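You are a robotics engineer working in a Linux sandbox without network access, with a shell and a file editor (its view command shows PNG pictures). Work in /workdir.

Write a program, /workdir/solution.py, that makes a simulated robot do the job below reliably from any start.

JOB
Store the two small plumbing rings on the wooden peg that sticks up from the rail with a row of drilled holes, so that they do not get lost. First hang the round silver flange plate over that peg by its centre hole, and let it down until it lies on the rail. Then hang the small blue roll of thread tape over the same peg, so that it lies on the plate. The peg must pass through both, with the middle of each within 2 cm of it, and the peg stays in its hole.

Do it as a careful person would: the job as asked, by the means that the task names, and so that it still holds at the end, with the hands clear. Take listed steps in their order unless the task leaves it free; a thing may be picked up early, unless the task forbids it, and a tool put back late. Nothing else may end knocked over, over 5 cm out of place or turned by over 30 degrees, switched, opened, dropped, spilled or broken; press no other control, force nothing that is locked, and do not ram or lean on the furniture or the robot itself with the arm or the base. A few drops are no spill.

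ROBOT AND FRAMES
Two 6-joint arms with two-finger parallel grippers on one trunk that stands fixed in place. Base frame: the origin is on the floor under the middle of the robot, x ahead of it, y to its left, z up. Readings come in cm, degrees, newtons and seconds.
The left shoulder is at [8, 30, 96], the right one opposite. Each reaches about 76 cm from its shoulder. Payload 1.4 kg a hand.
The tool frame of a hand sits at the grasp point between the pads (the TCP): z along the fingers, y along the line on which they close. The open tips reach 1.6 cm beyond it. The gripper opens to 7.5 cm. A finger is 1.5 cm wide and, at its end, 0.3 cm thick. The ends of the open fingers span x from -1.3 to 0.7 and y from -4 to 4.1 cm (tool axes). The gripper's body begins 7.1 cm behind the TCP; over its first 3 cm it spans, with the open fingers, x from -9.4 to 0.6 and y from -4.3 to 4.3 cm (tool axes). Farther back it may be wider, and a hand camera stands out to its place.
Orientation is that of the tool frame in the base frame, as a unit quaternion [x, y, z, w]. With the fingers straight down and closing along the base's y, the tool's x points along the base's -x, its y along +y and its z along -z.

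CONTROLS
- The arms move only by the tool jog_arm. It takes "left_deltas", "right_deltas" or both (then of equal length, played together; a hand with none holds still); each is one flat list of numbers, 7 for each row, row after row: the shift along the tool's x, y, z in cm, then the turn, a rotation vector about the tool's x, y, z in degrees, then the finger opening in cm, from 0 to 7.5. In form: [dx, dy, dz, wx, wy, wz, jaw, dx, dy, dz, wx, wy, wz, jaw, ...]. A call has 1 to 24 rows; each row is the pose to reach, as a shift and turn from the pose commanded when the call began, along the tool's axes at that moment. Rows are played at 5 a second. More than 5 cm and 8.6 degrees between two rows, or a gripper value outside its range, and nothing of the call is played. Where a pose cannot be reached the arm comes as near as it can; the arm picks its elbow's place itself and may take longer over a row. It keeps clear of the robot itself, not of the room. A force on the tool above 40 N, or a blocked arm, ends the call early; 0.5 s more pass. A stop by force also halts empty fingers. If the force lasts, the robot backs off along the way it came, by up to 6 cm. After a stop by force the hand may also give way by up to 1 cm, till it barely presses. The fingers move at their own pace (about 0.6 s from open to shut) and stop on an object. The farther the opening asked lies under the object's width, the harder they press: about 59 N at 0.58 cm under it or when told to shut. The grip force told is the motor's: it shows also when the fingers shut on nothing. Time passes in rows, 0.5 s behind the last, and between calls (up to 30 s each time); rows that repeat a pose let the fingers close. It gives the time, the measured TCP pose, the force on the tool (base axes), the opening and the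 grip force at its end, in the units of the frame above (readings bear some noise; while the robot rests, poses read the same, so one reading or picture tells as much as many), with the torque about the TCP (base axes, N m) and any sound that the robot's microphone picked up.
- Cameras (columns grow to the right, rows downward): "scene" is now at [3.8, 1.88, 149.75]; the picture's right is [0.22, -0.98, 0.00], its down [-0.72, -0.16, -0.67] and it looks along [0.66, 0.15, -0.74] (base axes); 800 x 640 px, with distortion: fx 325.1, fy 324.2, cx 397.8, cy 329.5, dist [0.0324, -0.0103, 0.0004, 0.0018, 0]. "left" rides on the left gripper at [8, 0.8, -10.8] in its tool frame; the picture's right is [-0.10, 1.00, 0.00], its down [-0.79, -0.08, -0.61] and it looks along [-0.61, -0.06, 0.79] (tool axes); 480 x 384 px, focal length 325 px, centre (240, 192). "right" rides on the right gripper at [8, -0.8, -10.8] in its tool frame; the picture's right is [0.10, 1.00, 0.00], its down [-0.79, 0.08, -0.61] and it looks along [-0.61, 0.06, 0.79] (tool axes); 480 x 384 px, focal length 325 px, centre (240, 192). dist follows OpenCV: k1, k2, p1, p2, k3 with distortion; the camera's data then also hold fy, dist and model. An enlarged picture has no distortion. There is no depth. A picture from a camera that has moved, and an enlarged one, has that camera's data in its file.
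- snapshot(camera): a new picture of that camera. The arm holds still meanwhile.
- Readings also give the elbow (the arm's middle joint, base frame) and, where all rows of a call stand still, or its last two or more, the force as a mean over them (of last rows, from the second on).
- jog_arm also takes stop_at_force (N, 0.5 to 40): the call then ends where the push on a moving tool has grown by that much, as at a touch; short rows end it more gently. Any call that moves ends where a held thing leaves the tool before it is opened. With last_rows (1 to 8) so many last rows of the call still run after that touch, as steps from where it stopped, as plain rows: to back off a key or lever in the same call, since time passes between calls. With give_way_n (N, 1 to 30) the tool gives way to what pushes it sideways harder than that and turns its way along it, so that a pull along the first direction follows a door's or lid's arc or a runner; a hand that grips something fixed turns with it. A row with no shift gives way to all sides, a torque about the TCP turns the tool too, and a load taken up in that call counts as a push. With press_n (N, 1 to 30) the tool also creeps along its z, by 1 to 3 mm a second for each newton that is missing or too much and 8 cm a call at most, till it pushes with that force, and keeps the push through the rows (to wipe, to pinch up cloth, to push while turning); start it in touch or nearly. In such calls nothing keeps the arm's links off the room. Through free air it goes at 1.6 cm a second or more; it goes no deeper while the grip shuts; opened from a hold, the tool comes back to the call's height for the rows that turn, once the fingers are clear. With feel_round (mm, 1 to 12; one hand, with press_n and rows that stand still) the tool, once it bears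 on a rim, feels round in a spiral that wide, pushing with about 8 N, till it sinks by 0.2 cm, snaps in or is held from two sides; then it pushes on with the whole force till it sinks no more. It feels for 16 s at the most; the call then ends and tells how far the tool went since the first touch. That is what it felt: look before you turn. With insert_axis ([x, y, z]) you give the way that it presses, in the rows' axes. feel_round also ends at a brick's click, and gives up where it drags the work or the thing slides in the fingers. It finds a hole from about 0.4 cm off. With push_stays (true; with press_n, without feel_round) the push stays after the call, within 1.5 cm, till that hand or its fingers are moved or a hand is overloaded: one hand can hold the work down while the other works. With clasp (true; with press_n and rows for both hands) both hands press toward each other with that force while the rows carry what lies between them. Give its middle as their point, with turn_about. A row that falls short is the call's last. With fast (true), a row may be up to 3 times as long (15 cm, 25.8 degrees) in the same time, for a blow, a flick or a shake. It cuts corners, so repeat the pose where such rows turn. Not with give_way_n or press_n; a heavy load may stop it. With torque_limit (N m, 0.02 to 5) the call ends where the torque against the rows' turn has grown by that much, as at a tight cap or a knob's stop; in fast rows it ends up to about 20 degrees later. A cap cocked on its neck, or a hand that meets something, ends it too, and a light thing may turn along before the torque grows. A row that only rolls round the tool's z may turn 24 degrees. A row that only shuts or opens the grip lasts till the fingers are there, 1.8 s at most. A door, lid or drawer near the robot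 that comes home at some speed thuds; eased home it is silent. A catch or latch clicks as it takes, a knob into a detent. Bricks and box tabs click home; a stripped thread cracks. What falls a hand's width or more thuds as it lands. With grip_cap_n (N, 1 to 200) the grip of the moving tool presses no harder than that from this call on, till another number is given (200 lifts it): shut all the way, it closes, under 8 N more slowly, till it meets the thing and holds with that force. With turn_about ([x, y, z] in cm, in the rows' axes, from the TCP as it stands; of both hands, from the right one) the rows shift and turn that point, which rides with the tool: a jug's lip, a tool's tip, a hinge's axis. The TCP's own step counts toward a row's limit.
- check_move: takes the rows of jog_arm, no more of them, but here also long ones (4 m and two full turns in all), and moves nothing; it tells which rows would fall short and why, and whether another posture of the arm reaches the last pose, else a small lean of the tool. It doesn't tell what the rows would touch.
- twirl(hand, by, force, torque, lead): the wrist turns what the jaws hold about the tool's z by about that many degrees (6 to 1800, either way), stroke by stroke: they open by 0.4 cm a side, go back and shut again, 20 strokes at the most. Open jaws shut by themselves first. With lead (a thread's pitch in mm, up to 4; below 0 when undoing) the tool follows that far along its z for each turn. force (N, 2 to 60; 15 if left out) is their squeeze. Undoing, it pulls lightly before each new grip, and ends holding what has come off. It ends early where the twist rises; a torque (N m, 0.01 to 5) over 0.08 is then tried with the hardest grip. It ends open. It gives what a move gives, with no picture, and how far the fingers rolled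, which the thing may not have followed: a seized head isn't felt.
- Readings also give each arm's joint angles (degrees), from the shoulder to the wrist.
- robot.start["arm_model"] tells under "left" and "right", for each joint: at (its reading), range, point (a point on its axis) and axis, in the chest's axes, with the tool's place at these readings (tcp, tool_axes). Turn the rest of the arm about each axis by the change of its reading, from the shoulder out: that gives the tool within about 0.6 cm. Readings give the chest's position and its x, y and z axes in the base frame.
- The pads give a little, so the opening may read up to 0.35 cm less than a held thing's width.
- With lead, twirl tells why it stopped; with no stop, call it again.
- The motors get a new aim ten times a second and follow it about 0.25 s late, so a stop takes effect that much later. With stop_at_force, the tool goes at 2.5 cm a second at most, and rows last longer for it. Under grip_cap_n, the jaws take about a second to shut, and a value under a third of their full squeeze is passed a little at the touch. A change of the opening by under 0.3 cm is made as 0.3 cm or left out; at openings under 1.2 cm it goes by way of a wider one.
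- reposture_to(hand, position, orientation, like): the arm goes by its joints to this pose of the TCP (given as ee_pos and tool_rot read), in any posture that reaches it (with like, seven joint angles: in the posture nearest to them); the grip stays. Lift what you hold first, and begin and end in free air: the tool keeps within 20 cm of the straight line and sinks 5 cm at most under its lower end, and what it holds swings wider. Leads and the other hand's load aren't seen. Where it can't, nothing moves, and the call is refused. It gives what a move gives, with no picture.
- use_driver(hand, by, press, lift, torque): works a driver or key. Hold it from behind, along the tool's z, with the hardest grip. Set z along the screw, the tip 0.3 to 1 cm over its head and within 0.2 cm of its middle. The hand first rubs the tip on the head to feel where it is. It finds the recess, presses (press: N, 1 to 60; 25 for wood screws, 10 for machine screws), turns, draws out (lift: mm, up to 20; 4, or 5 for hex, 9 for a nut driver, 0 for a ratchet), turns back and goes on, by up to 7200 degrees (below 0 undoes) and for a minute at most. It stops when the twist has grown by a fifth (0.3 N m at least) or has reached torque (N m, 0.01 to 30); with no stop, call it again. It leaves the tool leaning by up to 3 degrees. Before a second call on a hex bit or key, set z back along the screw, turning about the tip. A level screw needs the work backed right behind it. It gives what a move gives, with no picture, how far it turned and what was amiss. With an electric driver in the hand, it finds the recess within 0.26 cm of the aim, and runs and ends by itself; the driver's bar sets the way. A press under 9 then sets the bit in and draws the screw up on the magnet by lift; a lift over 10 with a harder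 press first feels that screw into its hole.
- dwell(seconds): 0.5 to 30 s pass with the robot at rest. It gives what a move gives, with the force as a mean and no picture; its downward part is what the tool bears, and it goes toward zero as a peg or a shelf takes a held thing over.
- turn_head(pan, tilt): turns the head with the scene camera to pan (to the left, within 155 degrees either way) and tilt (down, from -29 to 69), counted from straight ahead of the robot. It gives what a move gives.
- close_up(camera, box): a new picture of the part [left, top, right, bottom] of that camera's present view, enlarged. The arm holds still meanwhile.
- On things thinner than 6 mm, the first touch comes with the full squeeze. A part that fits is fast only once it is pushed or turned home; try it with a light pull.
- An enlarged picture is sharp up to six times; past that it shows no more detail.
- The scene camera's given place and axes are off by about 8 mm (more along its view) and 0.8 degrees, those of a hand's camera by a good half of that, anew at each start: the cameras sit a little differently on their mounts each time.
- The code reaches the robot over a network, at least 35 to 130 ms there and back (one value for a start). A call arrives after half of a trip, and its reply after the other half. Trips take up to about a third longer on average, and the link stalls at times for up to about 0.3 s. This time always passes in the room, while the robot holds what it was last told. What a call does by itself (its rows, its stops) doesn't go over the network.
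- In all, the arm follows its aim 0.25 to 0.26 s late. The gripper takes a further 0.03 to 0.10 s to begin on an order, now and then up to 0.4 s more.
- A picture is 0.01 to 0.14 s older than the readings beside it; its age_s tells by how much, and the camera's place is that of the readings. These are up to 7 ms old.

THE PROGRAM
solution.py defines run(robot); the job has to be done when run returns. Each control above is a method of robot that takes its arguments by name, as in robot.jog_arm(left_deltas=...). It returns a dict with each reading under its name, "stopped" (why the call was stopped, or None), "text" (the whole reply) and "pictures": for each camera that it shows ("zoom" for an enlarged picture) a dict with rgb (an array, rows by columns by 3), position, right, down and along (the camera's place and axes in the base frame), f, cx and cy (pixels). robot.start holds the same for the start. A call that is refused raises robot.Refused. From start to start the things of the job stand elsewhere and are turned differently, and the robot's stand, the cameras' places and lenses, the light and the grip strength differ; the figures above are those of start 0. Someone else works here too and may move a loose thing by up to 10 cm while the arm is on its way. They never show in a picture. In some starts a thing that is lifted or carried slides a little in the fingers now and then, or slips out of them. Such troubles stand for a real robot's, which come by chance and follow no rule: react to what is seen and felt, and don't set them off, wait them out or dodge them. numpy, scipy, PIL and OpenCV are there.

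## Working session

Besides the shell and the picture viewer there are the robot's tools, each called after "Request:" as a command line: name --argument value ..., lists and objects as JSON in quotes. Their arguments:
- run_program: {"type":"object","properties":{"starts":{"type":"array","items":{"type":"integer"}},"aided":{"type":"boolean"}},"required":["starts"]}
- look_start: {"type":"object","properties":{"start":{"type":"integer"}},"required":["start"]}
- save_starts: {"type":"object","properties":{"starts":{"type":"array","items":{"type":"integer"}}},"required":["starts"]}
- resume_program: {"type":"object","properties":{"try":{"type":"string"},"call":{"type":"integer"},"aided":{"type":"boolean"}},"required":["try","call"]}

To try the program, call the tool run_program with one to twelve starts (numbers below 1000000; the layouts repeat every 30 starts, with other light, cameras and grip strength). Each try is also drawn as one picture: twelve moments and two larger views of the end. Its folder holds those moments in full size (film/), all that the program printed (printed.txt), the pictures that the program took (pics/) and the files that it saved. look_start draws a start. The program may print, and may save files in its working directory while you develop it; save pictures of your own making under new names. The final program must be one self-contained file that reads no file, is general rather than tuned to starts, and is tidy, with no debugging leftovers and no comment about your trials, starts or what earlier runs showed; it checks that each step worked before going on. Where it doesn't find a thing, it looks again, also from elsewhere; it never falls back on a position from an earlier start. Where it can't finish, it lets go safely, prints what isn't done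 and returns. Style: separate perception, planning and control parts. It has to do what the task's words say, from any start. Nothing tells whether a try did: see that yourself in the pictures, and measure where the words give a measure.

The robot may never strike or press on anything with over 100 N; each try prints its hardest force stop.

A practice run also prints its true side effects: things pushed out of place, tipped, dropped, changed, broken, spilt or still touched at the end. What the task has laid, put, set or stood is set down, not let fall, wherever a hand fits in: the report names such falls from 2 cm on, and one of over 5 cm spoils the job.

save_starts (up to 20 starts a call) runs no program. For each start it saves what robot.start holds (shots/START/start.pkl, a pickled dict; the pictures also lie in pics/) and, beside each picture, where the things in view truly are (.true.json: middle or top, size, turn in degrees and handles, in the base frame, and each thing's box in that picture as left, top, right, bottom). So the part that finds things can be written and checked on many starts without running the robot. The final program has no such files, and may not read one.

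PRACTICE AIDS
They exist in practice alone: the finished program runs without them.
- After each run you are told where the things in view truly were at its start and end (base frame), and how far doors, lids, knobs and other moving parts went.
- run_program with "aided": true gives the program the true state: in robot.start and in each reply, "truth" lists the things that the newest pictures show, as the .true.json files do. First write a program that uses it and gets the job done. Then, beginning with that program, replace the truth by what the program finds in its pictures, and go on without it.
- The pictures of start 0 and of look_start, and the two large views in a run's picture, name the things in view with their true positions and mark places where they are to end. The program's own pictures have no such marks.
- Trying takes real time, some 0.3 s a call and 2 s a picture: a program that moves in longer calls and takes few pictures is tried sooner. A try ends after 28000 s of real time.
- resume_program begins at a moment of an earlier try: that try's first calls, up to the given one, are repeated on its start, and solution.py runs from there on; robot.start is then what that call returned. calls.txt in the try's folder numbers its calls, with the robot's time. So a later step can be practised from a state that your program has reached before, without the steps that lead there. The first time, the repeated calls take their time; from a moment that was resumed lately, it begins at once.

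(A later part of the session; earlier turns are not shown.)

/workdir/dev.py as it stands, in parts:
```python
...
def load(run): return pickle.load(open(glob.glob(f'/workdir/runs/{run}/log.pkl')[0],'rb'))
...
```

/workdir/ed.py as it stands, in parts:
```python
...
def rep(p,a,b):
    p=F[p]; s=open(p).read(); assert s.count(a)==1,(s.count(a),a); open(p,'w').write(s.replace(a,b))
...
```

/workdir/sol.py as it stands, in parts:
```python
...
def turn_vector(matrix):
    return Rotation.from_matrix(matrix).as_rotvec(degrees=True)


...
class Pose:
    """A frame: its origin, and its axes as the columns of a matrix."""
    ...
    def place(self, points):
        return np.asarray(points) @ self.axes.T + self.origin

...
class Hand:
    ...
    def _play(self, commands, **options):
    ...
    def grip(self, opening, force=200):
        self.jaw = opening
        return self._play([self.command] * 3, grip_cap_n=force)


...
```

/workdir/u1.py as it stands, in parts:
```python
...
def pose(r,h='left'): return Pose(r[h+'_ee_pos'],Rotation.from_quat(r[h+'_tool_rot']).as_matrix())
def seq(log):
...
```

```bash
cd /workdir && cat devrun.py | head -50; cat > u4.py <<'E'
from u1 import *
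for d,i0 in (('055_start18',82),('055_start3',67)):
    log=pickle.load(open(f'runs/{d}/log.pkl','rb'))
    S=list(seq(log))
    print(d,log[5][2].keys())
    for i in range(0,i0+2):
        n,kw,r,cmd,T=S[i]
        if n=='jog_arm' and 'left_deltas' in kw:
            p=pose(r)
            print(i,len(kw['left_deltas'])//7,p.origin-cmd.origin,turn_vector(p.axes@cmd.axes.T),r['stopped'],str(r.get('text'))[:100])
E
python u4.py
```

```text
import sys,time; sys.path.insert(0,'/workdir')
from lib import Rec,truth
import sol
from sol import *
del run
np.set_printoptions(linewidth=250,suppress=True,precision=2)
out=open('dbg.txt','w',1)
def P(*a): print(*a,file=out)
TN={'flange plate':'pipe flange','roll of tape':'thread tape'}
def tr(robot,name):
    for n,kw,r in robot.log[::-1]:
        if 'truth' in r:
            t=truth(r,name)
            return (t['centre'],t['tilt']) if t else None
def rel(H,p):
    a=ahead(H.pose.axes); d=H.pose.place(TIP)-p; return np.array([d@a,d@np.cross(UP,a),d[2]])
def tilt_roll(H):
    R=H.pose.axes; return np.degrees([np.arccos(-R[2,2]),np.arcsin(R[2,1])])
055_start18 dict_keys(['stopped', '5.46 times; it has an f, cx and cy of its own', 'truth', 'pictures'])
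0 7 [-0.31 -0.   -0.6 ] [ 0.25  1.35 -0.06] None None
6 14 [-0.01  0.19 -0.41] [0.11 0.48 0.53] None None
8 3 [-0.07  0.09 -0.38] [0.24 0.46 0.22] None None
9 11 [-0.13  0.18  0.01] [0.   0.3  0.09] None None
11 12 [-0.13  0.11  0.68] [ 0.12 -0.67  0.01] None None
13 3 [-0.06  0.06  0.62] [ 0.12 -0.67  0.01] None None
14 18 [ 0.27  0.08 -0.09] [ 0.29 -0.06  0.06] None None
19 14 [ 0.    0.15 -0.17] [0.06 0.47 0.4 ] None None
21 13 [ 0.34 -0.12 -0.09] [ 0.04 -0.36  0.46] None None
41 3 [ 0.24 -0.1  -0.11] [ 0.2  -0.25  0.27] None None
42 19 [-0.15 -0.04 -1.44] [ 1.16  1.16 -0.17] None None
44 8 [-0.06 -0.13  0.6 ] [-0.47 -0.48  0.26] None None
46 8 [-0.07 -0.2   0.8 ] [-0.49 -0.79  0.07] None None
48 8 [-0.09 -0.2   1.62] [-0.64 -1.03  0.03] None None
50 7 [ 1.35 -0.87  1.72] [-2.84 -3.97 -0.17] None None
52 6 [ 1.29 -0.61  1.69] [-2.29 -3.65  0.16] None None
54 4 [ 1.33 -0.59  1.67] [-2.2  -3.41  0.06] None None
56 3 [ 1.33 -0.58  1.66] [-2.2  -3.52  0.32] None None
58 3 [ 1.33 -0.59  1.68] [-2.32 -3.54  0.26] None None
60 3 [ 1.31 -0.58  1.66] [-2.48 -3.62  0.33] None None
62 3 [ 1.29 -0.57  1.65] [-2.38 -3.64  0.37] None None
64 3 [ 1.29 -0.56  1.66] [-2.38 -3.64  0.37] None None
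66 3 [ 1.32 -0.58  1.76] [-2.65 -3.7   0.4 ] None None
67 12 [-0.25  0.19 -0.14] [-2.23 -3.4   0.42] None None
68 3 [-0.25  0.18 -0.13] [-2.23 -3.4   0.42] None None
69 9 [-0.28  0.21 -1.2 ] [-1.76 -2.77 -0.43] None None
71 8 [-0.37  0.16  0.13] [-2.42 -4.    0.45] None None
73 6 [-0.17  0.02  0.4 ] [-2.9  -4.47  0.7 ] None None
75 9 [ 0.01 -0.14  0.63] [-2.92 -4.45  0.33] None None
77 3 [-0.04 -0.09  0.54] [-2.72 -4.18  0.03] None None
79 7 [-0.74 -0.09  0.28] [-2.06 -3.16 -0.08] None None
81 3 [-0.72  0.04  0.25] [-1.67 -2.95  0.18] None None
82 3 [-0.72  0.08  0.23] [-1.41 -2.8   0.16] None None
83 18 [-5.43  0.17 -0.66] [ 1.89  6.28 -1.94] None None
055_start3 dict_keys(['stopped', '5.64 times; it has an f, cx and cy of its own', 'truth', 'pictures'])
0 7 [-0.03  0.05 -0.38] [ 0.02  0.87 -0.11] None None
6 13 [ 0.05  0.1  -0.16] [-0.21  0.73  0.18] None None
8 3 [ 0.09 -0.08 -0.54] [-0.07  0.56  0.12] None None
9 11 [-0.07  0.18 -0.12] [0.1  0.44 0.39] None None
11 12 [0.06 0.09 0.6 ] [-0.15 -0.65  0.11] None None
13 4 [0.07 0.09 0.92] [-0.13 -1.15 -0.18] None None
15 6 [-0.02  0.06  0.33] [ 0.02 -0.1   0.04] None None
17 5 [ 0.55 -0.22  1.24] [-0.95 -1.74 -0.01] None None
19 11 [ 1.38 -0.18  1.17] [-1.8  -2.95  0.53] None None
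21 4 [ 1.61 -0.15  1.13] [-1.89 -3.51  0.7 ] None None
23 17 [-0.16  0.09 -0.83] [0.66 1.11 0.11] None None
24 3 [-0.22  0.13 -0.89] [0.55 0.88 0.2 ] None None
25 9 [ 0.1   0.08 -0.44] [ 0.45  0.63 -0.22] None None
27 11 [-0.32 -0.1   0.68] [-0.3  -0.3   0.28] None None
29 6 [-0.11 -0.1   0.77] [-0.26 -0.85 -0.01] None None
31 7 [-0.04 -0.07  1.58] [-0.34 -0.72 -0.06] None None
33 9 [ 1.55 -0.7   1.64] [-2.37 -3.83  0.05] None None
35 6 [ 1.48 -0.46  1.6 ] [-2.06 -3.37  0.13] None None
37 4 [ 1.5  -0.44  1.58] [-1.94 -3.29  0.16] None None
39 3 [ 1.46 -0.39  1.56] [-1.94 -3.29  0.16] None None
41 3 [ 1.43 -0.38  1.56] [-1.96 -3.5   0.43] None None
43 3 [ 1.42 -0.36  1.55] [-1.81 -3.53  0.37] None None
45 3 [ 1.42 -0.31  1.55] [-1.66 -3.56  0.31] None None
47 3 [ 1.34 -0.26  1.56] [-1.66 -3.56  0.31] None None
49 3 [ 1.58 -0.3   1.77] [-2.   -4.27  0.47] None None
50 12 [-0.21  0.3  -0.41] [-1.26 -3.48  0.59] None None
51 3 [-0.21  0.3  -0.4 ] [-1.26 -3.48  0.59] None None
52 9 [-0.21  0.11 -0.96] [-1.5  -3.03 -0.01] None None
54 8 [-0.45 -0.   -0.02] [-1.91 -3.55  0.07] None None
56 5 [-0.38  0.13  0.09] [-1.9  -3.56  0.32] None None
58 8 [ 0.02 -0.06  0.65] [-2.11 -4.04  0.45] None None
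60 4 [-0.01  0.    0.24] [-1.92 -4.01  0.49] None None
62 3 [-0.06  0.08  0.02] [-1.69 -3.87  0.41] None None
64 7 [-0.54 -0.07  0.28] [-1.17 -3.26 -0.01] None None
66 3 [-0.52 -0.14  0.27] [-1.56 -3.   -0.28] None None
67 3 [-0.53 -0.19  0.29] [-1.67 -3.   -0.32] None None
68 22 [-7.11 -0.19 -0.38] [ 1.94  9.82 -2.83] None None
```

```bash
cd /workdir && cat lib.py | head -50; cat > u5.py <<'E'
from u1 import *
log=pickle.load(open('runs/055_start3/log.pkl','rb'))
for i in (48,50,51,52,53):
    n,kw,r=log[i]
    print(i,n,{k:v for k,v in kw.items() if k!='left_deltas'}, {k:v for k,v in r.items() if k not in('truth','pictures') and not k.startswith('right') and not k.startswith('chest')})
    if n=='jog_arm': print(np.array(kw['left_deltas']).reshape(-1,7)[[0,-1]])
E
python u5.py; cat runs/055_start3/dbg.txt | head -40
```

```text
import numpy as np, pickle
from scipy.spatial.transform import Rotation as Rot
from scipy.optimize import least_squares
BASE=np.array([6.,30.])
def tool_rot(az,tilt,roll=0):
    a,t=np.radians([az,tilt])
    z=np.array([np.sin(t)*np.cos(a),np.sin(t)*np.sin(a),-np.cos(t)])
    y=np.array([-np.sin(a),np.cos(a),0])
    return np.column_stack([np.cross(y,z),y,z])@Rot.from_euler('z',roll,degrees=True).as_matrix()
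def azim(p): return np.degrees(np.arctan2(p[1]-BASE[1],p[0]-BASE[0]))
class Kin:
    def __init__(s,start,hand='left'):
        m=start['arm_model'][hand]; s.at=np.array(m['at']); s.pt=np.array(m['point'])+start['chest position']; s.ax=np.array(m['axis'])
        s.tcp=np.array(m['tcp'])+start['chest position']; s.R=np.array(m['tool_axes']).T; s.rng=np.array(m['range'])
    def fk(s,q):
        p=s.tcp.copy(); R=s.R.copy()
        for i in range(6,-1,-1):
            if i==2: continue
            r=Rot.from_rotvec(s.ax[i]/np.linalg.norm(s.ax[i])*np.radians(q[i]-s.at[i])).as_matrix()
            p=s.pt[i]+r@(p-s.pt[i]); R=r@R
        return p,R
    def ik(s,p,R,q0=None):
        idx=[0,1,3,4,5,6]
        def f(x):
            q=np.zeros(7); q[idx]=x; pp,RR=s.fk(q)
            return np.r_[pp-p,Rot.from_matrix(RR@R.T).as_rotvec()*20]
        q0=s.at if q0 is None else q0
        lo=s.rng[idx,0].copy(); lo[2]=14
        r=least_squares(f,np.array(q0)[idx],bounds=(lo,s.rng[idx,1]))
        q=np.zeros(7); q[idx]=r.x
        return q,np.linalg.norm(r.fun)
def px(p,X):
    d=np.array(X)-p['position']; z=d@p['along']
    return np.array([p['cx']+p['f']*(d@p['right'])/z, p['cy']+p['f']*(d@p['down'])/z])
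class Arm:
    def __init__(s,robot,hand='left'):
        s.robot=robot; s.hand=hand; s.r=robot.start; s.jaw=7.5; s.log=[]
        s.cp,s.cR=s.p.copy(),s.R.copy()
    @property
    def p(s): return np.array(s.r[s.hand+'_ee_pos'])
    @property
    def R(s): return Rot.from_quat(s.r[s.hand+'_tool_rot']).as_matrix()
    def cmd(s,p,R=None,jaw=None,step=3.,hold=0,**kw):
        R=s.cR if R is None else R
        jaw=s.jaw if jaw is None else jaw
        d=s.cR.T@(np.array(p)-s.cp); w=np.degrees(Rot.from_matrix(s.cR.T@R).as_rotvec())
        n=max(1,int(np.ceil(max(np.linalg.norm(d)/step,np.linalg.norm(w)/6))))
        rows=[np.r_[d*k/n,w*k/n,jaw] for k in range(1,n+1)]
        rows+=[rows[-1]]*hold
        s.r=s.robot.jog_arm(**{s.hand+'_deltas':[float(v) for v in np.concatenate(rows)]},**kw)
48 jog_arm {'grip_cap_n': 20, 'tag': 'tow'} {'stopped': None, 'time': 72.7, 'left_ee_pos': [55.11, -0.02, 93.1], 'left_tool_rot': [0.172, 0.9, -0.087, 0.392], 'left_wrist_force': [4.5, -1.8, 2.4], 'left_mean force': [4.38, -2.03, 2.33], 'left_ft_torque': [0.03, 0.0, -0.02], 'left_opening': 3.09, 'left_gripper_force': 0.1, 'left_joint angles': [32.8, 37.6, 0.0, 75.9, 19.5, 96.9, 8.2], 'left_elbow': [21.19, 20.2, 116.88], "left joints allow a turn about the tool's z of": [130.0, -110.0], 'head pan, tilt': [10.9, 47.1]}
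[[0.  0.  0.  0.  0.  0.  3.1]
 [0.  0.  0.  0.  0.  0.  3.1]]
50 jog_arm {'grip_cap_n': 200, 'tag': 'tow'} {'stopped': None, 'time': 74.8, 'left_ee_pos': [55.35, -0.06, 93.31], 'left_tool_rot': [0.17, 0.897, -0.088, 0.398], 'left_wrist_force': [2.1, -1.0, 1.2], 'left_mean force': [2.02, -0.87, 0.57], 'left_ft_torque': [-0.07, -0.04, 0.01], 'left_opening': 7.47, 'left_gripper_force': 0.1, 'left_joint angles': [32.8, 37.6, 0.0, 75.9, 18.8, 97.1, 8.2], 'left_elbow': [21.19, 20.2, 116.88], 'left hand out of reach, approached as far as the arm can': "row 1 (row 1: the arm can't take that pose from this posture; short by 0.0 cm and 4.0 degrees)", "left joints allow a turn about the tool's z of": [130.0, -110.0], 'head pan, tilt': [10.9, 47.1]}
[[0.  0.  0.  0.  0.  0.  7.5]
 [0.  0.  0.  0.  0.  0.  7.5]]
51 jog_arm {'tag': 'tow'} {'stopped': None, 'time': 77.9, 'left_ee_pos': [54.62, 0.45, 94.56], 'left_tool_rot': [0.171, 0.901, -0.083, 0.391], 'left_wrist_force': [-1.3, 1.1, -0.9], 'left_mean force': [-2.61, 1.48, -1.98], 'left_ft_torque': [0.0, -0.09, -0.02], 'left_opening': 7.47, 'left_gripper_force': 0.0, 'left_joint angles': [32.8, 35.7, 0.0, 75.4, 22.2, 97.3, 8.1], 'left_elbow': [20.59, 20.59, 117.42], "left joints allow a turn about the tool's z of": [130.0, -110.0], 'head pan, tilt': [10.9, 47.1]}
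[[-0.18  0.12  0.2   0.    0.    0.    7.5 ]
 [-3.1   0.25 -1.8   0.    0.    0.    7.5 ]]
52 jog_arm {'grip_cap_n': 200, 'tag': 'tow'} {'stopped': None, 'time': 79.1, 'left_ee_pos': [54.62, 0.45, 94.57], 'left_tool_rot': [0.171, 0.901, -0.083, 0.391], 'left_wrist_force': [-2.0, 0.4, -0.6], 'left_mean force': [-1.56, 0.93, -1.62], 'left_ft_torque': [0.0, -0.05, 0.02], 'left_opening': 7.47, 'left_gripper_force': 0.1, 'left_joint angles': [32.8, 35.7, 0.0, 75.4, 22.2, 97.3, 8.1], 'left_elbow': [20.59, 20.59, 117.42], "left joints allow a turn about the tool's z of": [130.0, -110.0], 'head pan, tilt': [10.9, 47.1]}
[[0.  0.  0.  0.  0.  0.  7.5]
 [0.  0.  0.  0.  0.  0.  7.5]]
53 jog_arm {'tag': 'tow'} {'stopped': None, 'time': 81.6, 'left_ee_pos': [47.12, 0.76, 94.71], 'left_tool_rot': [0.003, 0.926, -0.018, 0.378], 'left_wrist_force': [2.8, -1.8, -1.3], 'left_mean force': [3.1, -1.93, -0.98], 'left_ft_torque': [-0.03, -0.06, -0.1], 'left_opening': 7.47, 'left_gripper_force': 0.0, 'left_joint angles': [41.2, 27.0, 0.0, 85.8, 29.5, 115.8, 32.0], 'left_elbow': [16.49, 20.79, 119.5], "left joints allow a turn about the tool's z of": [150.0, -80.0], 'head pan, tilt': [10.9, 47.1]}
[[  1.62  -0.12  -0.69  -0.37   1.01   0.18   7.5 ]
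 [  4.73  -2.41  -5.37 -14.94   1.74 -15.32   7.5 ]]
survey [(array([60.9,  9.6, 91.7]), 0, 8.4), (array([59.7, -0.3, 92.2]), 0, 7.1)]  0 [60.0, 0.0, 90.5] [60.9, 9.9, 90.7]
 down flan 4 [-0.39 -0.11  0.73] l t33 tr[39. -0.] op0.03 0.0N el45
 press [-0.01 -0.02  0.22] [7.0, -4.5, 3.5]
  pull [-4.17  0.13] [-0.1  -0.    0.24] [6.4, -2.6, 3.4] ([57.2, 0.1, 90.5], 0)
  pull [-0.94  0.03] [-0.11 -0.    0.24] [2.4, -0.5, 1.1] ([56.6, 0.2, 90.5], 0)
 down flan 3 [3.5  0.1  1.59] l t55 tr[41.  0.] op4.47 0.1N el38
 press [3.56 0.18 0.19] [4.8, -3.7, 6.6]
   inset 4.58 true 4.4 head 3.0 w 4.5
  pull [-3.23  1.11] [2.33 0.3  0.24] [6.2, -3.4, 2.0] ([56.6, 0.0, 90.5], 0)
  pull [-1.64  0.56] [2.2  0.11 0.21] [6.6, -2.2, 2.4] ([55.1, 0.9, 90.5], 0)
   inset 2.90 true 2.7 head 2.0 w 4.5
  pull [-0.66  0.23] [2.2  0.11 0.21] [6.5, -2.7, 1.7] ([54.5, 1.1, 90.5], 0)
   inset 2.26 true 2.1 head 2.0 w 4.5
  pull [-0.33  0.11] [2.2  0.11 0.21] [5.6, -2.9, 1.8] ([54.2, 1.3, 90.5], 0)
   inset 1.85 true 1.8 head 2.0 w 4.5
   inset 1.67 true 1.6 head 2.5 w 4.2
   inset 1.35 true 1.3 head 2.5 w 3.8
   inset 1.31 true 1.2 head 3.0 w 3.5
   inset 1.03 true 1.0 head 2.5 w 3.1
   inset 0.91 true 1.0 head 3.5 w 7.5
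  pinch [-3.44 -0.32  1.89] [-5.2, 4.9, -1.5]
  pinch [-2.8   0.24  1.06] [-3.5, 3.2, -0.9]
  pinch [-2.67 -0.05 -0.69] [-0.5, 0.1, 2.4]
  pinch [-2.88  0.14 -1.62] [0.1, 0.2, 1.2]
  pinch [-2.86  0.14 -1.49] [-3.3, 3.5, -1.6]
  pinch [-1.43 -0.25 -1.35] [-6.1, 3.7, 0.3]
pinched [-1.54  0.2  -1.21] l t104 tr[29.  4.] op5.88 15.9N el53 [53.5, 1.4, 90.7]5 [60.9, 9.9, 90.7]
DROPPED 1.88 [63.0, 19.5, 90.6]2 [60.9, 9.9, 90.7]
SETBACK lost on purpose l t116 tr[50. -0.] op6.45 0.0N el54 [63.0, 19.5, 90.6]2 [60.9, 9.9, 90.7]
survey [(array([60.9,  9.7, 91.7]), 0, 8.4), (array([62.8, 19.3, 91.8]), 0, 10.5)]  0 [63.0, 19.5, 90.6]2 [60.9, 9.9, 90.7]
 down flan 3 [-0.29 -0.01  0.4 ] l t148 tr[35.  0.] op0.09 0.1N el57
 press [-0.2  -0.    0.28] [7.1, -0.7, 3.3]
  pull [-0.23 -1.45] [-0.21 -0.05  0.33] [-6.2, 1.1, -1.0] ([62.9, 18.5, 90.5], 2)
  pull [-7.04 -1.99] [-0.26 -0.14  0.47] [5.8, -1.2, 2.4] ([56.8, 16.5, 90.5], 0)
  pull [-0.9   0.05] [-0.27 -0.13  0.46] [1.5, -0.8, 0.0] ([56.2, 16.3, 90.5], 0)
 down flan 4 [ 3.44 -0.02  1.46] l t174 tr[36.  0.] op4.53 0.1N el68
 press [3.32 0.13 0.16] [3.0, -2.1, 4.4]
   inset 4.20 true 4.0 head 3.0 w 4.5
  pull [-2.52 -0.04] [2.83 0.21 0.17] [6.5, -1.3, 1.9] ([56.4, 16.0, 90.5], 0)
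  pull [-1.84 -0.03] [2.27 0.05 0.16] [6.1, -1.7, 1.6] ([55.0, 16.3, 90.5], 0)
```

```bash
cd /workdir && cat > u6.py <<'E'
from u1 import *
for d in sorted(glob.glob('runs/0*/log.pkl')):
    try: log=pickle.load(open(d,'rb')); S=list(seq(log))
    except Exception as e: continue
    for i,(n,kw,r) in enumerate(log[1:]):
        ks=[k for k in r if 'out of reach' in k]
        if ks and n=='jog_arm' and 'left_deltas' in kw:
            p=pose(S[i][2]); c=S[i][3]
            print(d[5:17],i,len(kw['left_deltas'])//7,r[ks[0]][:170],'| lag',p.origin-c.origin,turn_vector(p.axes@c.axes.T))
            nx=[j for j in range(i+1,len(S)) if S[j][0]=='jog_arm' and 'left_deltas' in S[j][1]][:4]
            print('     next', *[f"{pose(S[j][2]).origin-S[j][3].origin}{turn_vector(pose(S[j][2]).axes@S[j][3].axes.T).round(1)}" for j in nx])
E
python u6.py | cut -c1-330 | tail -50
```

```text
012_start45/ 43 16 row 3 (row 3: the arm is stretched; short by 1.5 cm and 1.0 degrees) | lag [-1.71  0.49  6.65] [ 0.95 -1.8  -0.93]
     next [-1.57  0.45  4.53][ 1.6  0.6 -0.9] [-1.72  0.48  5.14][ 1.4  0.  -0.8] [-1.73  0.88  7.1 ][ 0.4 -2.  -0.8] [-1.66  0.88  5.28][ 1.   0.2 -0.9]
012_start45/ 46 16 row 3 (row 3: the arm is stretched; short by 1.4 cm and 1.0 degrees) | lag [-1.73  0.88  7.1 ] [ 0.43 -2.04 -0.8 ]
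     next [-1.66  0.88  5.28][ 1.   0.2 -0.9] [-1.69  0.74  5.68][ 0.9 -0.3 -1. ] [-1.84  0.46  7.94][ 0.2 -2.4 -0.1] [-1.68  0.45  5.82][0.8 0.1 0. ]
012_start45/ 49 16 row 3 (row 3: the arm is stretched; short by 1.4 cm and 1.0 degrees) | lag [-1.84  0.46  7.94] [ 0.21 -2.36 -0.1 ]
     next [-1.68  0.45  5.82][0.8 0.1 0. ] [-1.62  0.44  6.21][ 0.7 -0.4 -0.1] [-1.64  0.36  6.21][ 0.8 -0.4  0.1] [-1.65  0.37  6.26][ 0.7 -0.4 -0. ]
023_start48/ 261 3 row 1 (row 1: the arm can't take that pose from this posture; short by 0.0 cm and 3.0 degrees) | lag [1.34 0.36 1.27] [-1.13 -2.69  1.36]
     next [ 0.35  0.41 -1.46][-0.4 -1.8  1.5] [-0.16 -0.41 -1.77][-1.  -2.6  1.5] [0.14 0.5  0.17][-1.3 -2.9  2. ] [-0.16 -0.29 -1.84][-0.8 -2.3  1.7]
024_start34/ 228 3 row 1 (row 1: the arm can't take that pose from this posture; short by 0.0 cm and 3.0 degrees) | lag [0.68 0.14 1.69] [-1.1  -2.48  0.1 ]
     next [-0.23  0.31 -1.04][-1.  -1.9 -0.1] [-0.23  0.29 -1.02][-1.  -2.  -0.1] [-0.23  0.36  0.12][-1.5 -2.8 -0.5] [-0.32 -0.08  0.17][-1.4 -3.   0.3]
024_start48/ 183 3 row 1 (row 1: the arm can't take that pose from this posture; short by 0.0 cm and 3.0 degrees) | lag [ 0.31 -1.35  0.99] [-2.36 -1.73 -1.06]
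     next [-0.13 -0.23 -1.47][-2.3 -0.8 -1.1] [ 0.85  0.41 -2.61][-2.2 -1.8 -0.9] [ 0.73  0.43 -2.59][-2.2 -1.8 -0.9] [0.22 0.18 0.04][-2.9 -2.  -1. ]
031_start39/ 103 12 row 9 (row 9: joint 4 at its end (1 is at the shoulder); short by 1.0 cm and 1.0 degrees) | lag [ 1.22 -0.05 -0.39] [ 0.25 -0.32 -0.22]
     next [ 1.07 -0.08 -0.46][ 0.4 -0.1 -0.3] [ 3.11 -0.22  4.7 ][ 0.9 -9.2 -0.4] [ 2.22 -0.37  3.16][ 0.6 -6.2 -0.4] [ 1.15 -0.25 -0.5 ][-0.3  0.4 -0.3]
034_start60/ 67 12 row 5 (row 5: joint 4 at its end (1 is at the shoulder); short by 2.9 cm and 0.0 degrees) | lag [-8.96 12.67  1.18] [-0.33 -0.39 -0.18]
     next [-15.95  -5.6    8.96][-1.1  9.2 -0.3] [-24.09 -23.94  15.22][-1.7 18.7 -0.3] [-43.22 -27.2   20.24][-1.3 50.2 17.6] [-43.19 -27.17  20.22][-1.3 50.2 17.6]
034_start60/ 69 14 row 1 (row 1: joint 4 at its end (1 is at the shoulder); short by 1.4 cm and 0.0 degrees) | lag [-15.95  -5.6    8.96] [-1.11  9.22 -0.27]
     next [-24.09 -23.94  15.22][-1.7 18.7 -0.3] [-43.22 -27.2   20.24][-1.3 50.2 17.6] [-43.19 -27.17  20.22][-1.3 50.2 17.6] [-58.1  -41.87  17.35][-0.6 59.5 17.4]
034_start60/ 73 14 row 1 (row 1: joint 4 at its end (1 is at the shoulder); short by 1.5 cm and 0.0 degrees) | lag [-24.09 -23.94  15.22] [-1.66 18.71 -0.29]
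     next [-43.22 -27.2   20.24][-1.3 50.2 17.6] [-43.19 -27.17  20.22][-1.3 50.2 17.6] [-58.1  -41.87  17.35][-0.6 59.5 17.4] [-76.25 -32.63   4.  ][-2.7 90.5 39.3]
034_start60/ 88 16 row 1 (row 1: joint 4 at its end (1 is at the shoulder); short by 1.4 cm and 0.0 degrees) | lag [-43.22 -27.2   20.24] [-1.28 50.21 17.62]
     next [-43.19 -27.17  20.22][-1.3 50.2 17.6] [-58.1  -41.87  17.35][-0.6 59.5 17.4] [-76.25 -32.63   4.  ][-2.7 90.5 39.3] [-76.25 -32.63   4.  ][-2.7 90.5 39.3]
034_start60/ 91 14 row 1 (row 1: joint 4 at its end (1 is at the shoulder); short by 1.3 cm and 0.0 degrees) | lag [-58.1  -41.87  17.35] [-0.61 59.52 17.37]
     next [-76.25 -32.63   4.  ][-2.7 90.5 39.3] [-76.25 -32.63   4.  ][-2.7 90.5 39.3] [-89.17 -41.34 -10.05][-0.5 99.4 39.2] [-89.2  -41.33 -10.02][-0.5 99.4 39.2]
034_start60/ 103 15 row 1 (row 1: joint 4 at its end (1 is at the shoulder); short by 1.3 cm and 0.0 degrees) | lag [-76.25 -32.63   4.  ] [-2.69 90.52 39.33]
     next [-76.25 -32.63   4.  ][-2.7 90.5 39.3] [-89.17 -41.34 -10.05][-0.5 99.4 39.2] [-89.2  -41.33 -10.02][-0.5 99.4 39.2] [-100.75  -50.25  -25.27][  1.9 108.2  39.1]
034_start60/ 106 14 row 1 (row 1: joint 4 at its end (1 is at the shoulder); short by 1.3 cm and 0.0 degrees) | lag [-89.17 -41.34 -10.05] [-0.5  99.37 39.25]
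     next [-89.2  -41.33 -10.02][-0.5 99.4 39.2] [-100.75  -50.25  -25.27][  1.9 108.2  39.1] [-98.19 -38.41 -43.98][ -5.1 139.1  60.7] [-98.19 -38.41 -43.96][ -5.1 139.1  60.7]
034_start60/ 115 14 row 1 (row 1: joint 4 at its end (1 is at the shoulder); short by 1.4 cm and 0.0 degrees) | lag [-100.75  -50.25  -25.27] [  1.85 108.17  39.11]
     next [-98.19 -38.41 -43.98][ -5.1 139.1  60.7] [-98.19 -38.41 -43.96][ -5.1 139.1  60.7] [-98.17 -43.6  -64.2 ][ -1.2 147.2  61. ]
034_start60/ 125 15 row 1 (row 1: joint 4 at its end (1 is at the shoulder); short by 1.4 cm and 0.0 degrees) | lag [-98.19 -38.41 -43.98] [ -5.06 139.08  60.67]
     next [-98.19 -38.41 -43.96][ -5.1 139.1  60.7] [-98.17 -43.6  -64.2 ][ -1.2 147.2  61. ]
034_start60/ 128 16 row 1 (row 1: joint 4 at its end (1 is at the shoulder); short by 1.4 cm and 0.0 degrees) | lag [-98.17 -43.6  -64.2 ] [ -1.2  147.24  61.  ]
     next
034_start75/ 95 3 row 1 (row 1: the arm can't take that pose from this posture; short by 0.0 cm and 3.0 degrees) | lag [1.34 0.06 1.5 ] [-1.72 -3.66  0.86]
     next [-0.13  0.17  0.47][-1.8 -3.9  1.2] [-0.13  0.17  0.47][-1.8 -3.9  1.2] [-0.21  0.17 -0.69][-1.  -2.5  0.7] [-0.23  0.01  0.43][-2.  -4.   1.1]
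036_start63/ 90 3 row 1 (row 1: the arm can't take that pose from this posture; short by 0.0 cm and 7.0 degrees) | lag [ 1.24 -1.01  4.47] [-2.41 -6.35 -1.51]
     next [-0.39 -0.17  0.5 ][-3.  -7.4 -1.6] [-0.38 -0.17  0.5 ][-3.  -7.4 -1.6] [-0.14  0.69 -3.57][-2.5 -6.4 -1.6] [-0.58  0.5  -0.46][-2.4 -6.9 -1.1]
052_start108 84 3 row 1 (row 1: the arm can't take that pose from this posture; short by 0.0 cm and 4.0 degrees) | lag [ 0.98 -0.78  1.53] [-2.63 -3.37 -0.48]
     next [-0.18  0.04  0.62][-2.5 -3.5 -0.4] [-0.22  0.07  0.6 ][-2.5 -3.4 -0.3] [-0.18  0.2   0.47][-2.6 -3.3 -0.7] [-0.29 -0.01 -0.38][-2.  -2.2 -0.6]
052_start108 210 3 row 1 (row 1: the arm can't take that pose from this posture; short by 0.0 cm and 3.0 degrees) | lag [ 0.77 -0.49  1.6 ] [-3.89 -5.88 -0.45]
     next [-0.44  0.07  0.55][-4.4 -6.6 -0.4] [-0.42  0.07  0.57][-4.2 -6.3 -0.3] [-0.46  0.37 -1.22][-3.1 -4.9 -0.6] [-0.54  0.02  0.75][-4.1 -6.2 -0.5]
052_start108 382 3 row 1 (row 1: the arm can't take that pose from this posture; short by 0.0 cm and 3.0 degrees) | lag [ 0.48 -0.21  1.39] [-4.97 -8.48  0.16]
     next [-0.58  0.17  0.47][-5.3 -9.3  0.4] [-0.59  0.21  0.44][-5.2 -9.1  0.3] [-0.72  0.18 -1.46][-5.1 -8.3  0.5] [-0.75  0.23 -0.17][-5.4 -8.9  0.4]
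053_start108 43 3 row 1 (row 1: the arm can't take that pose from this posture; short by 0.0 cm and 4.0 degrees) | lag [ 1.69 -0.58  1.8 ] [-2.31 -4.42  0.41]
     next [-0.3   0.27 -0.81][-1.1 -3.1  0.3] [-0.3   0.27 -0.8 ][-1.1 -3.1  0.3] [-0.4   0.23 -1.13][-1.5 -2.8 -0.1] [-0.42  0.25 -0.98][-1.5 -2.8 -0. ]
055_start18/ 66 3 row 1 (row 1: the arm can't take that pose from this posture; short by 0.0 cm and 4.0 degrees) | lag [ 1.32 -0.58  1.76] [-2.65 -3.7   0.4 ]
     next [-0.25  0.19 -0.14][-2.2 -3.4  0.4] [-0.25  0.18 -0.13][-2.2 -3.4  0.4] [-0.28  0.21 -1.2 ][-1.8 -2.8 -0.4] [-0.37  0.16  0.13][-2.4 -4.   0.5]
055_start3/l 49 3 row 1 (row 1: the arm can't take that pose from this posture; short by 0.0 cm and 4.0 degrees) | lag [ 1.58 -0.3   1.77] [-2.   -4.27  0.47]
     next [-0.21  0.3  -0.41][-1.3 -3.5  0.6] [-0.21  0.3  -0.4 ][-1.3 -3.5  0.6] [-0.21  0.11 -0.96][-1.5 -3.  -0. ] [-0.45 -0.   -0.02][-1.9 -3.5  0.1]
```

```bash
cd /workdir && python - <<'E'
from ed import *
rep(6,'''        self.jaw = opening
        return self._play([self.command] * 3, grip_cap_n=force)''','''        """Move the fingers. Under strain the robot may give up the command's turn meanwhile, but not its place."""
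        self.jaw, origin = opening, self.command.origin
        self._play([self.command] * 3, grip_cap_n=force)
        if not self.reply["stopped"]:
            self.command = Pose(origin, self.command.axes)''')
E
python build.py; grep -n "_play\|_follow\|hand.travel\|\.nudge(\|\.push(\|\.rise(\|\.grip(" src/p7_job.py | grep -v "^[0-9]*: *\(self\.\)\?hand\.[a-z]*(" ; sed -n 40,100p runs/055_start3/dbg.txt | grep -n -B4 -A4 SETBACK; cat src/p4_find.py
```

```text
22-  both [ 0.68 -0.14  5.04] true [ 0.5  -0.1   4.87] 6 lean 7 l t240 tr[47.  0.] op5.91 16.3N el34
23-  both [-0.75 -0.01  3.49] true [-0.8   0.    3.47] 2 lean 2 l t244 tr[43.  0.] op5.91 16.3N el33
24-  both [ 0.3  -0.15  2.37] true [ 0.3  -0.2   2.37] 9 lean 8 l t247 tr[45. -0.] op5.88 16.7N el38
25- release flan room 0.12 lag [ 0.11  0.04 -0.54] lean 8 [70.3, 18.3, 96.2]9 [60.9, 9.9, 90.7]
26:SETBACK the rail is not where it was l t254 tr[45.  0.] op7.5 0.2N el66 [70.2, 18.3, 93.8] [60.9, 9.9, 90.7]
27-inspect 1 [70.2, 18.3, 93.8] [60.9, 9.9, 90.7]
28-survey [(array([60.7,  9.6, 91.8]), 0, 8.3), (array([70.1, 18.4, 94.7]), 0, 18.0)]  1 [70.2, 18.3, 93.8] [60.9, 9.9, 90.7]
29- down roll 5 [-0.14 -0.06  0.56] l t287 tr[50. -0.] op6.9 0.0N el87
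30-grasped [-0.23  0.01  0.31] l t293 tr[48. -0.] op5.16 15.9N el84 [70.2, 18.3, 93.8] [60.8, 9.9, 91.9]1
# --------------------------------------------------------------------------
# Perception: the things of the job
# --------------------------------------------------------------------------

GRAZING = 0.2  # under this steepness a view tells little of how the plate leans


def blue_share(view, points, ratio):
    red, _, blue = view.colours(points).T
    return np.mean(blue > ratio * red + 2)


def looks_blue(view, pose):
    points = np.vstack([circle_edge(z * UP, 0.7 * TAPE.radius, 24)[0] for z in (0, TAPE.height)])
    return blue_share(view, pose.place(points), 1.2) > 0.55


def looks_silver(view, pose):
    """Not blue, and not seen edge-on, where any straight line would pass for the plate."""
    points = circle_edge(0.8 * FLANGE.height * UP, 0.7 * FLANGE.radius, 48)[0]
    return view.steepness(pose) > GRAZING and blue_share(view, pose.place(points), 1.4) < 0.5


class Ring:
    """One of the two rings. `seat` is its due height over the rail; `shape` is that of its sides which is up."""

    def __init__(self, name, sides, looks_right, seat):
        self.name, self.sides, self.looks_right, self.seat = name, sides, looks_right, seat
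        self.shape = sides[0]
        self.width = 2 * self.shape.radius
        self.opening = min(self.width + 1.5, 7.5)

    def hull(self, pose):
        return pose.place(self.shape.corner_points())

    def is_shown(self, view, fit):
        return fit.is_sound and self.looks_right(view, fit.pose)


PLATE = Ring("flange plate", (FLANGE, UPTURNED_FLANGE), looks_silver, seat=0.0)
ROLL = Ring("roll of tape", (TAPE,), looks_blue, seat=FLANGE.height)
RINGS = (PLATE, ROLL)

WORK_AREA = (np.array([62.0, 8.0, 90.0]), (20, 36))
SHADE_LINE = np.array([0.84, 0.0, -0.15])  # where the bench's rounded top turns dark, counted from its front edge


def camera_pose(picture):
    axes = np.column_stack([picture["right"], picture["down"], picture["along"]])
    return Pose(picture["position"], Rotation.from_matrix(axes).as_matrix())


def find_fingers(view, opening):
    """Where the tool's frame lies in a view whose camera pose is given in that frame; or None."""
    return locate(Fingers(opening), view, Pose(np.zeros(3)), [0.7, 0.7, 0.8, 0.4, 0.4, 0.4],
                  lambda fit: fit.support > 0.75, grain=0.12, guesses=40, finalists=6)


def find_ring(view, ring, expected, shift, lean):
    """A ring's pose within some cm and degrees of the expected one, or None."""
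    return locate(ring.shape, view, expected, [shift] * 3 + [lean, lean, 0.1], lambda fit: ring.is_shown(view, fit),
                  guesses=100, finalists=12)


def track_ring(view, ring, expected, shift, lean):
    """The same for a ring that was seen there a moment ago, so that its edges alone decide."""
    return locate(ring.shape, view, expected, [shift] * 3 + [lean, lean, 0.1], lambda fit: fit.is_sound,
                  guesses=25 if lean < 3 else 100, finalists=5 if lean < 3 else 12)


def find_held(view, ring, expected, hinge):
    """The same for a ring in the fingers, where it may have slid, or swung down about the line between them."""
    seen = track_ring(view, ring, expected, 0.2, 1.5)
    if seen and np.linalg.norm(seen.origin - expected.origin) < 0.4:
        return seen
    poses = [track_ring(view, ring, expected.moved(np.r_[0, 0, 0, swing * hinge]), 0.6, 5) for swing in range(0, 70, 12)]
    fits = [refine(ring.shape, view, pose, pose, [0.1] * 6, blurs=[1]) for pose in poses if pose]
    return max(fits, key=Fit.merit).pose if fits else None


def find_rail(view, rail, expected, shift, lean):
    """The rail's pose within some cm and degrees of the expected one, or None."""
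    def is_good(fit):
        return fit.support > 0.55 and fit.points > 100 and (expected.inverse() @ fit.pose).lean < 2 * lean + 1

    wide = shift > 0.7
    return locate(rail, view, expected, [shift] * 3 + [lean, lean, 2 * lean], is_good,
                  grain=0.16, guesses=150 if wide else 25, finalists=15 if wide else 4)


def find_edge(view, point, distances, half_length):
    """The bench's front edge, at one of these distances from a point on the bench; or None.

    It is found as the line where the lit top ends, and is given as a frame with x pointing inward.
    """
    along, lines = np.linspace(-half_length, half_length, 61)[:, None], []
    for heading in np.arange(-8, 8.1, 0.5):
        axes = turn(heading * UP)
        points = point + axes @ SHADE_LINE - distances[:, None, None] * axes[:, 0] + along * axes[:, 1]
        pixels = view.project(points)
        normals = unit(view.project(points + 0.1 * axes[:, 1]) - pixels)[..., ::-1] * [1, -1]
        normals *= np.sign(np.sum(normals * (view.project(points + 0.1 * axes[:, 0]) - pixels), -1, keepdims=True))
        contrast = view.brightness(pixels + 1.5 * normals) - view.brightness(pixels - 1.5 * normals)
        seen = view.shows(pixels) & (view.depth(points) > 3)
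        scores = np.sum(np.tanh(contrast / 0.3) * seen, axis=1) / (seen.sum(axis=1) + 8)
        lines.append((scores.max(), Pose(point - distances[scores.argmax()] * axes[:, 0], axes)))
    score, edge = max(lines, key=lambda line: line[0])
    return edge if score > 0.2 else None


def find_clutter(view, edge):
    """The points of the bench that other things cover, as they are much darker than its wood or of another hue."""
    insets, sides = np.meshgrid(np.arange(1.5, 22, 0.5), np.arange(-40, 40, 0.5))
    grid = edge.place(np.dstack([insets, sides, 0 * sides]))
    shown = view.shows(view.project(grid))
    tones = np.log(view.colours(grid.reshape(-1, 3)) + 5).reshape(grid.shape)
    hues, brightness = tones[..., 2] - tones[..., 1], tones.mean(axis=2)
    dark = brightness < np.median(brightness[shown]) - 0.55
    hues -= np.median(hues[shown & ~dark])
    odd = shown & (dark | (hues < -0.13) | (hues > 0.35))
    return grid[cv2.morphologyEx(odd.astype(np.uint8), cv2.MORPH_OPEN, np.ones((3, 3))) > 0]


def open_holes(view, pose):
    """Those of the rail's holes that look dark."""
    def brightness(hole, radius):
        return view.colours(pose.place(circle_edge([0, hole, 0], radius, 12)[0])).mean()
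    return [hole for hole in Rail.HOLES if brightness(hole, 0.2) < 0.72 * brightness(hole, 1.3)]


def search_bench(shape, view, middle, half_size, orientations, lean, tile=12):
    """Fits of a shape anywhere round `middle` at about that height, best first."""
    above = view.from_above(middle, half_size, 10)
    xs, ys = (np.linspace(-half, half, 2 * int(np.ceil(2 * half / tile)) + 1)[1::2] for half in half_size)
    guesses = [Pose(middle + [x, y, 0], axes) for x in xs for y in ys for axes in orientations]
    starts = distinct(above, sweep(shape, above, guesses, tile / 2 + 1, 2), 10, 576 // tile)
    fits = [refine(shape, view, start, start, [3, 3, 2, lean, lean, 4]) for start in starts]
    return sorted(fits, key=Fit.merit, reverse=True)


def without_blue(view):
    """The view less the roll, whose strong outline would draw a search for the plate."""
    blue = view.rgb[..., 2] > 1.3 * view.rgb[..., 0] + 2
    view = view.without()
    view.free[cv2.dilate(blue.astype(np.uint8), np.ones((5, 5))) > 0] = 0
    return view


def search_ring(view, ring, bench_height, props, closer=None):
    """The shape and the pose of a ring that lies on the bench or the rail, or leans near one of `props`; or None.

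    `closer` gives an enlarged view round a point, in which a find is checked.
    """
    view = without_blue(view) if ring is PLATE else view
    middle, half_size = np.r_[WORK_AREA[0][:2], bench_height], WORK_AREA[1]
    leaning = [turn(heading * UP) @ turn([lean, 0, 0]) for heading in range(0, 360, 30) for lean in (15, 26, 38, 52)]
    leaning = [axes for axes in leaning if view.steepness(Pose(props[0], axes)) > GRAZING]
    zones = [(middle + height * UP, half_size, [np.eye(3)], 1.5) for height in (0, Rail.HEIGHT)]
    zones += [(prop + 1.2 * UP, (9, 9), leaning, 8) for prop in props]
    for zone in zones:
        finds = [fit for side in ring.sides for fit in search_bench(side, view, *zone)]
        for rough in sorted((fit for fit in finds if ring.is_shown(view, fit)), key=Fit.merit, reverse=True)[:3]:
            close = closer(rough.pose.origin, 15) if closer else view
            fits = {side: refine(side, close, rough.pose, rough.pose, [2, 2, 2, 5, 5, 0.1], (4, 3, 2, 1.5, 1, 1))
                    for side in ring.sides}
            side, fit = max(fits.items(), key=lambda item: item[1].merit())
            if ring.is_shown(close, fit) and fit.points > 120 and (closer or fit.support > 0.62):
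                return side, fit.pose
    return None


def search_rail(view, closer, known=None):
    """The rail with its peg, and its pose; or None. `known` is such a pair, for when rings hide the peg."""
    middle, half_size = WORK_AREA
    headings = [turn(angle * UP) for angle in range(-90, 90, 3)]
    fits = search_bench(Rail(), view, middle + Rail.HEIGHT * UP, half_size, headings, 1.5, tile=24)
    fits = [fit for fit in fits if fit.support > 0.45 and len(open_holes(view, fit.pose)) >= 2]
    for fit in fits[:2]:
        close = closer(fit.pose.origin, 17)
        pose = refine(Rail(), close, fit.pose, fit.pose, [1, 1, 1, 1, 1, 1]).pose
        if known:
            return Rail(known[0].peg_hole * np.sign(known[1].axes[:, 1] @ pose.axes[:, 1])), pose
        pegs = [refine(PEG, close, foot, foot, [0.05] * 3 + [1] * 3, (2, 1.5, 1.5))
                for foot in (pose @ Pose([0, hole, 0]) for hole in Rail.HOLES)]
        best = int(np.argmax([peg.support for peg in pegs]))
        if pegs[best].support > 0.4:
            return Rail(Rail.HOLES[best]), pose
    return None


class Head:
    """The scene camera."""

    def __init__(self, robot):
        self.robot = robot
        self.picture = robot.start["pictures"]["scene"]

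    def face(self, point, pan_offset):
        sight = point - self.picture["position"]
        self.robot.turn_head(pan=float(np.degrees(np.arctan2(sight[1], sight[0])) + pan_offset),
                             tilt=float(np.degrees(np.arctan2(-sight[2], np.hypot(*sight[:2])))))
        self.picture = self.robot.snapshot(camera="scene")["pictures"]["scene"]

    def look(self, point, half_width):
        """An enlarged picture of `half_width` cm to either side of a point."""
        whole = View(self.picture, camera_pose(self.picture))
        half = np.minimum(whole.focal * half_width / whole.depth(point) * np.array([1, 0.8]), whole.size / 2)
        middle = np.clip(whole.project(point), half, whole.size - half)
        box = [float(n) for n in np.r_[middle - half, middle + half]]
        picture = self.robot.close_up(camera="scene", box=box)["pictures"]["zoom"]
        return View(picture, camera_pose(picture))
```

```bash
cd /workdir && cat dev.py; python - <<'E'
import sys; sys.path.insert(0,'.')
from dev import *
log=load('055_start3')
for i,(n,kw,r) in enumerate(log):
    if n=='snapshot' and kw.get('tag')=='inspect': print(i,kw,r.get('pictures'), )
E
```

```text
import pickle,glob,cv2,numpy as np
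def load(run): return pickle.load(open(glob.glob(f'/workdir/runs/{run}/log.pkl')[0],'rb'))
def pics(log):
    for i,(n,kw,r) in enumerate(log):
        for c,p in r.get('pictures',{}).items():
            yield i,kw.get('tag','start'),kw.get('camera',c),c,p,r
def tr(log,name,i=None):
    for n,kw,r in (log if i is None else log[:i+1][::-1]):
        for t in r.get('truth',[]):
            if t['name']==name: return t
def sheet(ims,cols,W,out='/workdir/pics/m.png'):
    o=[]
    for lab,im in ims:
        im=cv2.resize(np.ascontiguousarray(im),(W,W*4//5),interpolation=cv2.INTER_AREA if im.shape[1]>W else cv2.INTER_CUBIC)
        cv2.putText(im,str(lab),(5,18),0,0.5,(0,0,0),3); cv2.putText(im,str(lab),(5,18),0,0.5,(255,255,0),1); o.append(im)
    while len(o)%cols: o.append(o[0]*0)
    cv2.imwrite(out,np.vstack([np.hstack(o[i:i+cols]) for i in range(0,len(o),cols)])[:,:,::-1])
8 {'camera': 'left', 'tag': 'inspect'} {'left': {'position': array([ 50.32,  23.81, 100.17]), 'right': array([0.2219, 0.9729, 0.066 ]), 'down': array([ 0.0884, -0.0875,  0.9922]), 'along': array([ 0.9711, -0.2144, -0.1053]), 'f': 325.0, 'cx': 240.0, 'cy': 192.0, 'age_s': 0.036, 'rgb': array([[[185, 160, 129],
        [182, 159, 127],
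        [181, 157, 125],
        ...,
        [213, 175,  95],
        [213, 177,  95],
        [217, 181,  99]],

       [[186, 162, 129],
        [183, 161, 129],
        [182, 159, 127],
        ...,
        [212, 175,  94],
        [212, 176,  96],
        [211, 175,  96]],

       [[185, 163, 129],
        [182, 160, 127],
        [180, 157, 124],
        ...,
        [210, 175,  98],
        [210, 176, 103],
        [215, 181, 113]],

       ...,

       [[106,  97,  88],
        [106,  98,  89],
        [105,  98,  88],
        ...,
        [ 95,  95,  96],
        [ 93,  94,  94],
        [ 95,  96,  97]],

       [[106,  99,  89],
        [106,  98,  89],
        [105,  98,  88],
        ...,
        [ 95,  97,  97],
        [ 94,  95,  95],
        [ 95,  96,  97]],

       [[105, 100,  90],
        [104,  98,  88],
        [104,  97,  88],
        ...,
        [ 96,  97,  98],
        [ 94,  96,  96],
        [ 95,  97,  96]]], shape=(384, 480, 3), dtype=uint8)}}
83 {'camera': 'left', 'tag': 'inspect'} {'left': {'position': array([50.22, 24.73, 99.45]), 'right': array([0.2722, 0.9616, 0.0365]), 'down': array([ 0.0514, -0.0524,  0.9973]), 'along': array([ 0.9609, -0.2696, -0.0636]), 'f': 325.0, 'cx': 240.0, 'cy': 192.0, 'age_s': 0.041, 'rgb': array([[[171, 148, 117],
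        [168, 147, 115],
        [166, 144, 112],
        ...,
        [201, 168,  93],
        [203, 170,  94],
        [202, 169,  93]],

       [[173, 151, 119],
        [168, 147, 116],
        [165, 144, 113],
        ...,
        [202, 169,  94],
        [204, 169,  94],
        [204, 170,  94]],

       [[174, 153, 121],
        [169, 148, 116],
        [164, 144, 113],
        ...,
        [203, 169,  94],
        [203, 169,  93],
        [203, 169,  93]],

       ...,

       [[ 98,  92,  82],
        [ 96,  89,  79],
        [ 98,  89,  80],
        ...,
        [ 86,  86,  87],
        [ 84,  84,  86],
        [ 83,  82,  84]],

       [[ 98,  91,  81],
        [ 97,  89,  80],
        [ 97,  90,  80],
        ...,
        [ 86,  87,  87],
        [ 85,  85,  86],
        [ 85,  85,  87]],

       [[ 98,  90,  81],
        [ 99,  91,  81],
        [ 96,  89,  79],
        ...,
        [ 87,  87,  87],
        [ 85,  86,  87],
        [ 84,  85,  86]]], shape=(384, 480, 3), dtype=uint8)}}
165 {'camera': 'left', 'tag': 'inspect'} {'left': {'position': array([ 49.86,  23.52, 100.67]), 'right': array([0.2892, 0.954 , 0.0789]), 'down': array([ 0.035 , -0.0929,  0.9951]), 'along': array([ 0.9566, -0.285 , -0.0603]), 'f': 325.0, 'cx': 240.0, 'cy': 192.0, 'age_s': 0.043, 'rgb': array([[[181, 159, 125],
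        [180, 158, 124],
        [178, 156, 121],
        ...,
        [205, 182, 144],
        [204, 182, 144],
        [203, 180, 142]],

       [[180, 157, 122],
        [181, 160, 125],
        [180, 158, 123],
        ...,
        [205, 182, 143],
        [206, 182, 143],
        [206, 181, 144]],

       [[178, 155, 121],
        [181, 158, 124],
        [183, 160, 125],
        ...,
        [209, 187, 147],
        [208, 186, 147],
        [208, 185, 146]],

       ...,

       [[106,  98,  87],
        [107,  99,  88],
        [107,  98,  89],
        ...,
        [ 92,  94,  94],
        [ 94,  95,  96],
        [ 95,  96,  95]],

       [[106,  98,  87],
        [107,  99,  89],
        [107,  98,  89],
        ...,
        [ 92,  93,  94],
        [ 94,  95,  95],
        [ 95,  95,  95]],

       [[107, 100,  89],
        [108, 100,  90],
        [107,  98,  88],
        ...,
        [ 96,  96,  96],
        [ 96,  96,  96],
        [ 95,  94,  95]]], shape=(384, 480, 3), dtype=uint8)}}
173 {'camera': 'left', 'tag': 'inspect'} {'left': {'position': array([50.28, 24.53, 99.32]), 'right': array([0.2555, 0.9636, 0.0787]), 'down': array([ 0.0099, -0.0839,  0.9964]), 'along': array([ 0.9668, -0.2538, -0.031 ]), 'f': 325.0, 'cx': 240.0, 'cy': 192.0, 'age_s': 0.049, 'rgb': array([[[193, 172, 136],
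        [191, 169, 133],
        [189, 167, 130],
        ...,
        [203, 178, 142],
        [204, 179, 142],
        [205, 181, 144]],

       [[193, 170, 136],
        [189, 167, 133],
        [187, 164, 129],
        ...,
        [205, 180, 144],
        [204, 179, 143],
        [205, 181, 145]],

       [[192, 170, 135],
        [191, 168, 134],
        [188, 165, 130],
        ...,
        [204, 179, 144],
        [204, 180, 144],
        [204, 180, 143]],

       ...,

       [[107,  97,  88],
        [106,  97,  87],
        [106,  97,  88],
        ...,
        [ 97,  98,  98],
        [ 96,  96,  96],
        [ 95,  96,  95]],

       [[107,  97,  88],
        [104,  96,  86],
        [104,  96,  87],
        ...,
        [ 96,  97,  97],
        [ 96,  96,  97],
        [ 94,  96,  96]],

       [[107,  97,  87],
        [108,  98,  89],
        [107,  98,  90],
        ...,
        [ 96,  96,  97],
        [ 97,  97,  98],
        [ 96,  96,  98]]], shape=(384, 480, 3), dtype=uint8)}}
208 {'camera': 'left', 'tag': 'inspect'} {'left': {'position': array([ 49.86,  23.4 , 101.26]), 'right': array([0.2873, 0.9545, 0.0793]), 'down': array([ 0.0132, -0.0868,  0.9961]), 'along': array([ 0.9577, -0.2851, -0.0375]), 'f': 325.0, 'cx': 240.0, 'cy': 192.0, 'age_s': 0.037, 'rgb': array([[[191, 167, 129],
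        [197, 172, 136],
        [199, 173, 135],
        ...,
        [188, 165, 132],
        [190, 167, 134],
        [188, 166, 133]],

       [[194, 169, 133],
        [198, 172, 135],
        [198, 171, 133],
        ...,
        [192, 170, 136],
        [192, 170, 135],
        [190, 168, 134]],

       [[199, 173, 135],
        [197, 172, 133],
        [196, 170, 133],
        ...,
        [196, 173, 138],
        [196, 172, 138],
        [193, 170, 135]],

       ...,

       [[ 96,  87,  76],
        [ 96,  87,  76],
        [ 98,  88,  77],
        ...,
        [ 26,  27,  28],
        [ 26,  26,  27],
        [ 29,  29,  30]],

       [[ 96,  88,  76],
        [ 97,  88,  77],
        [ 97,  88,  77],
        ...,
        [ 26,  27,  27],
        [ 26,  27,  27],
        [ 26,  27,  26]],

       [[100,  92,  81],
        [ 98,  90,  78],
        [ 96,  87,  77],
        ...,
        [ 25,  27,  27],
        [ 25,  26,  25],
        [ 23,  25,  25]]], shape=(384, 480, 3), dtype=uint8)}}
```

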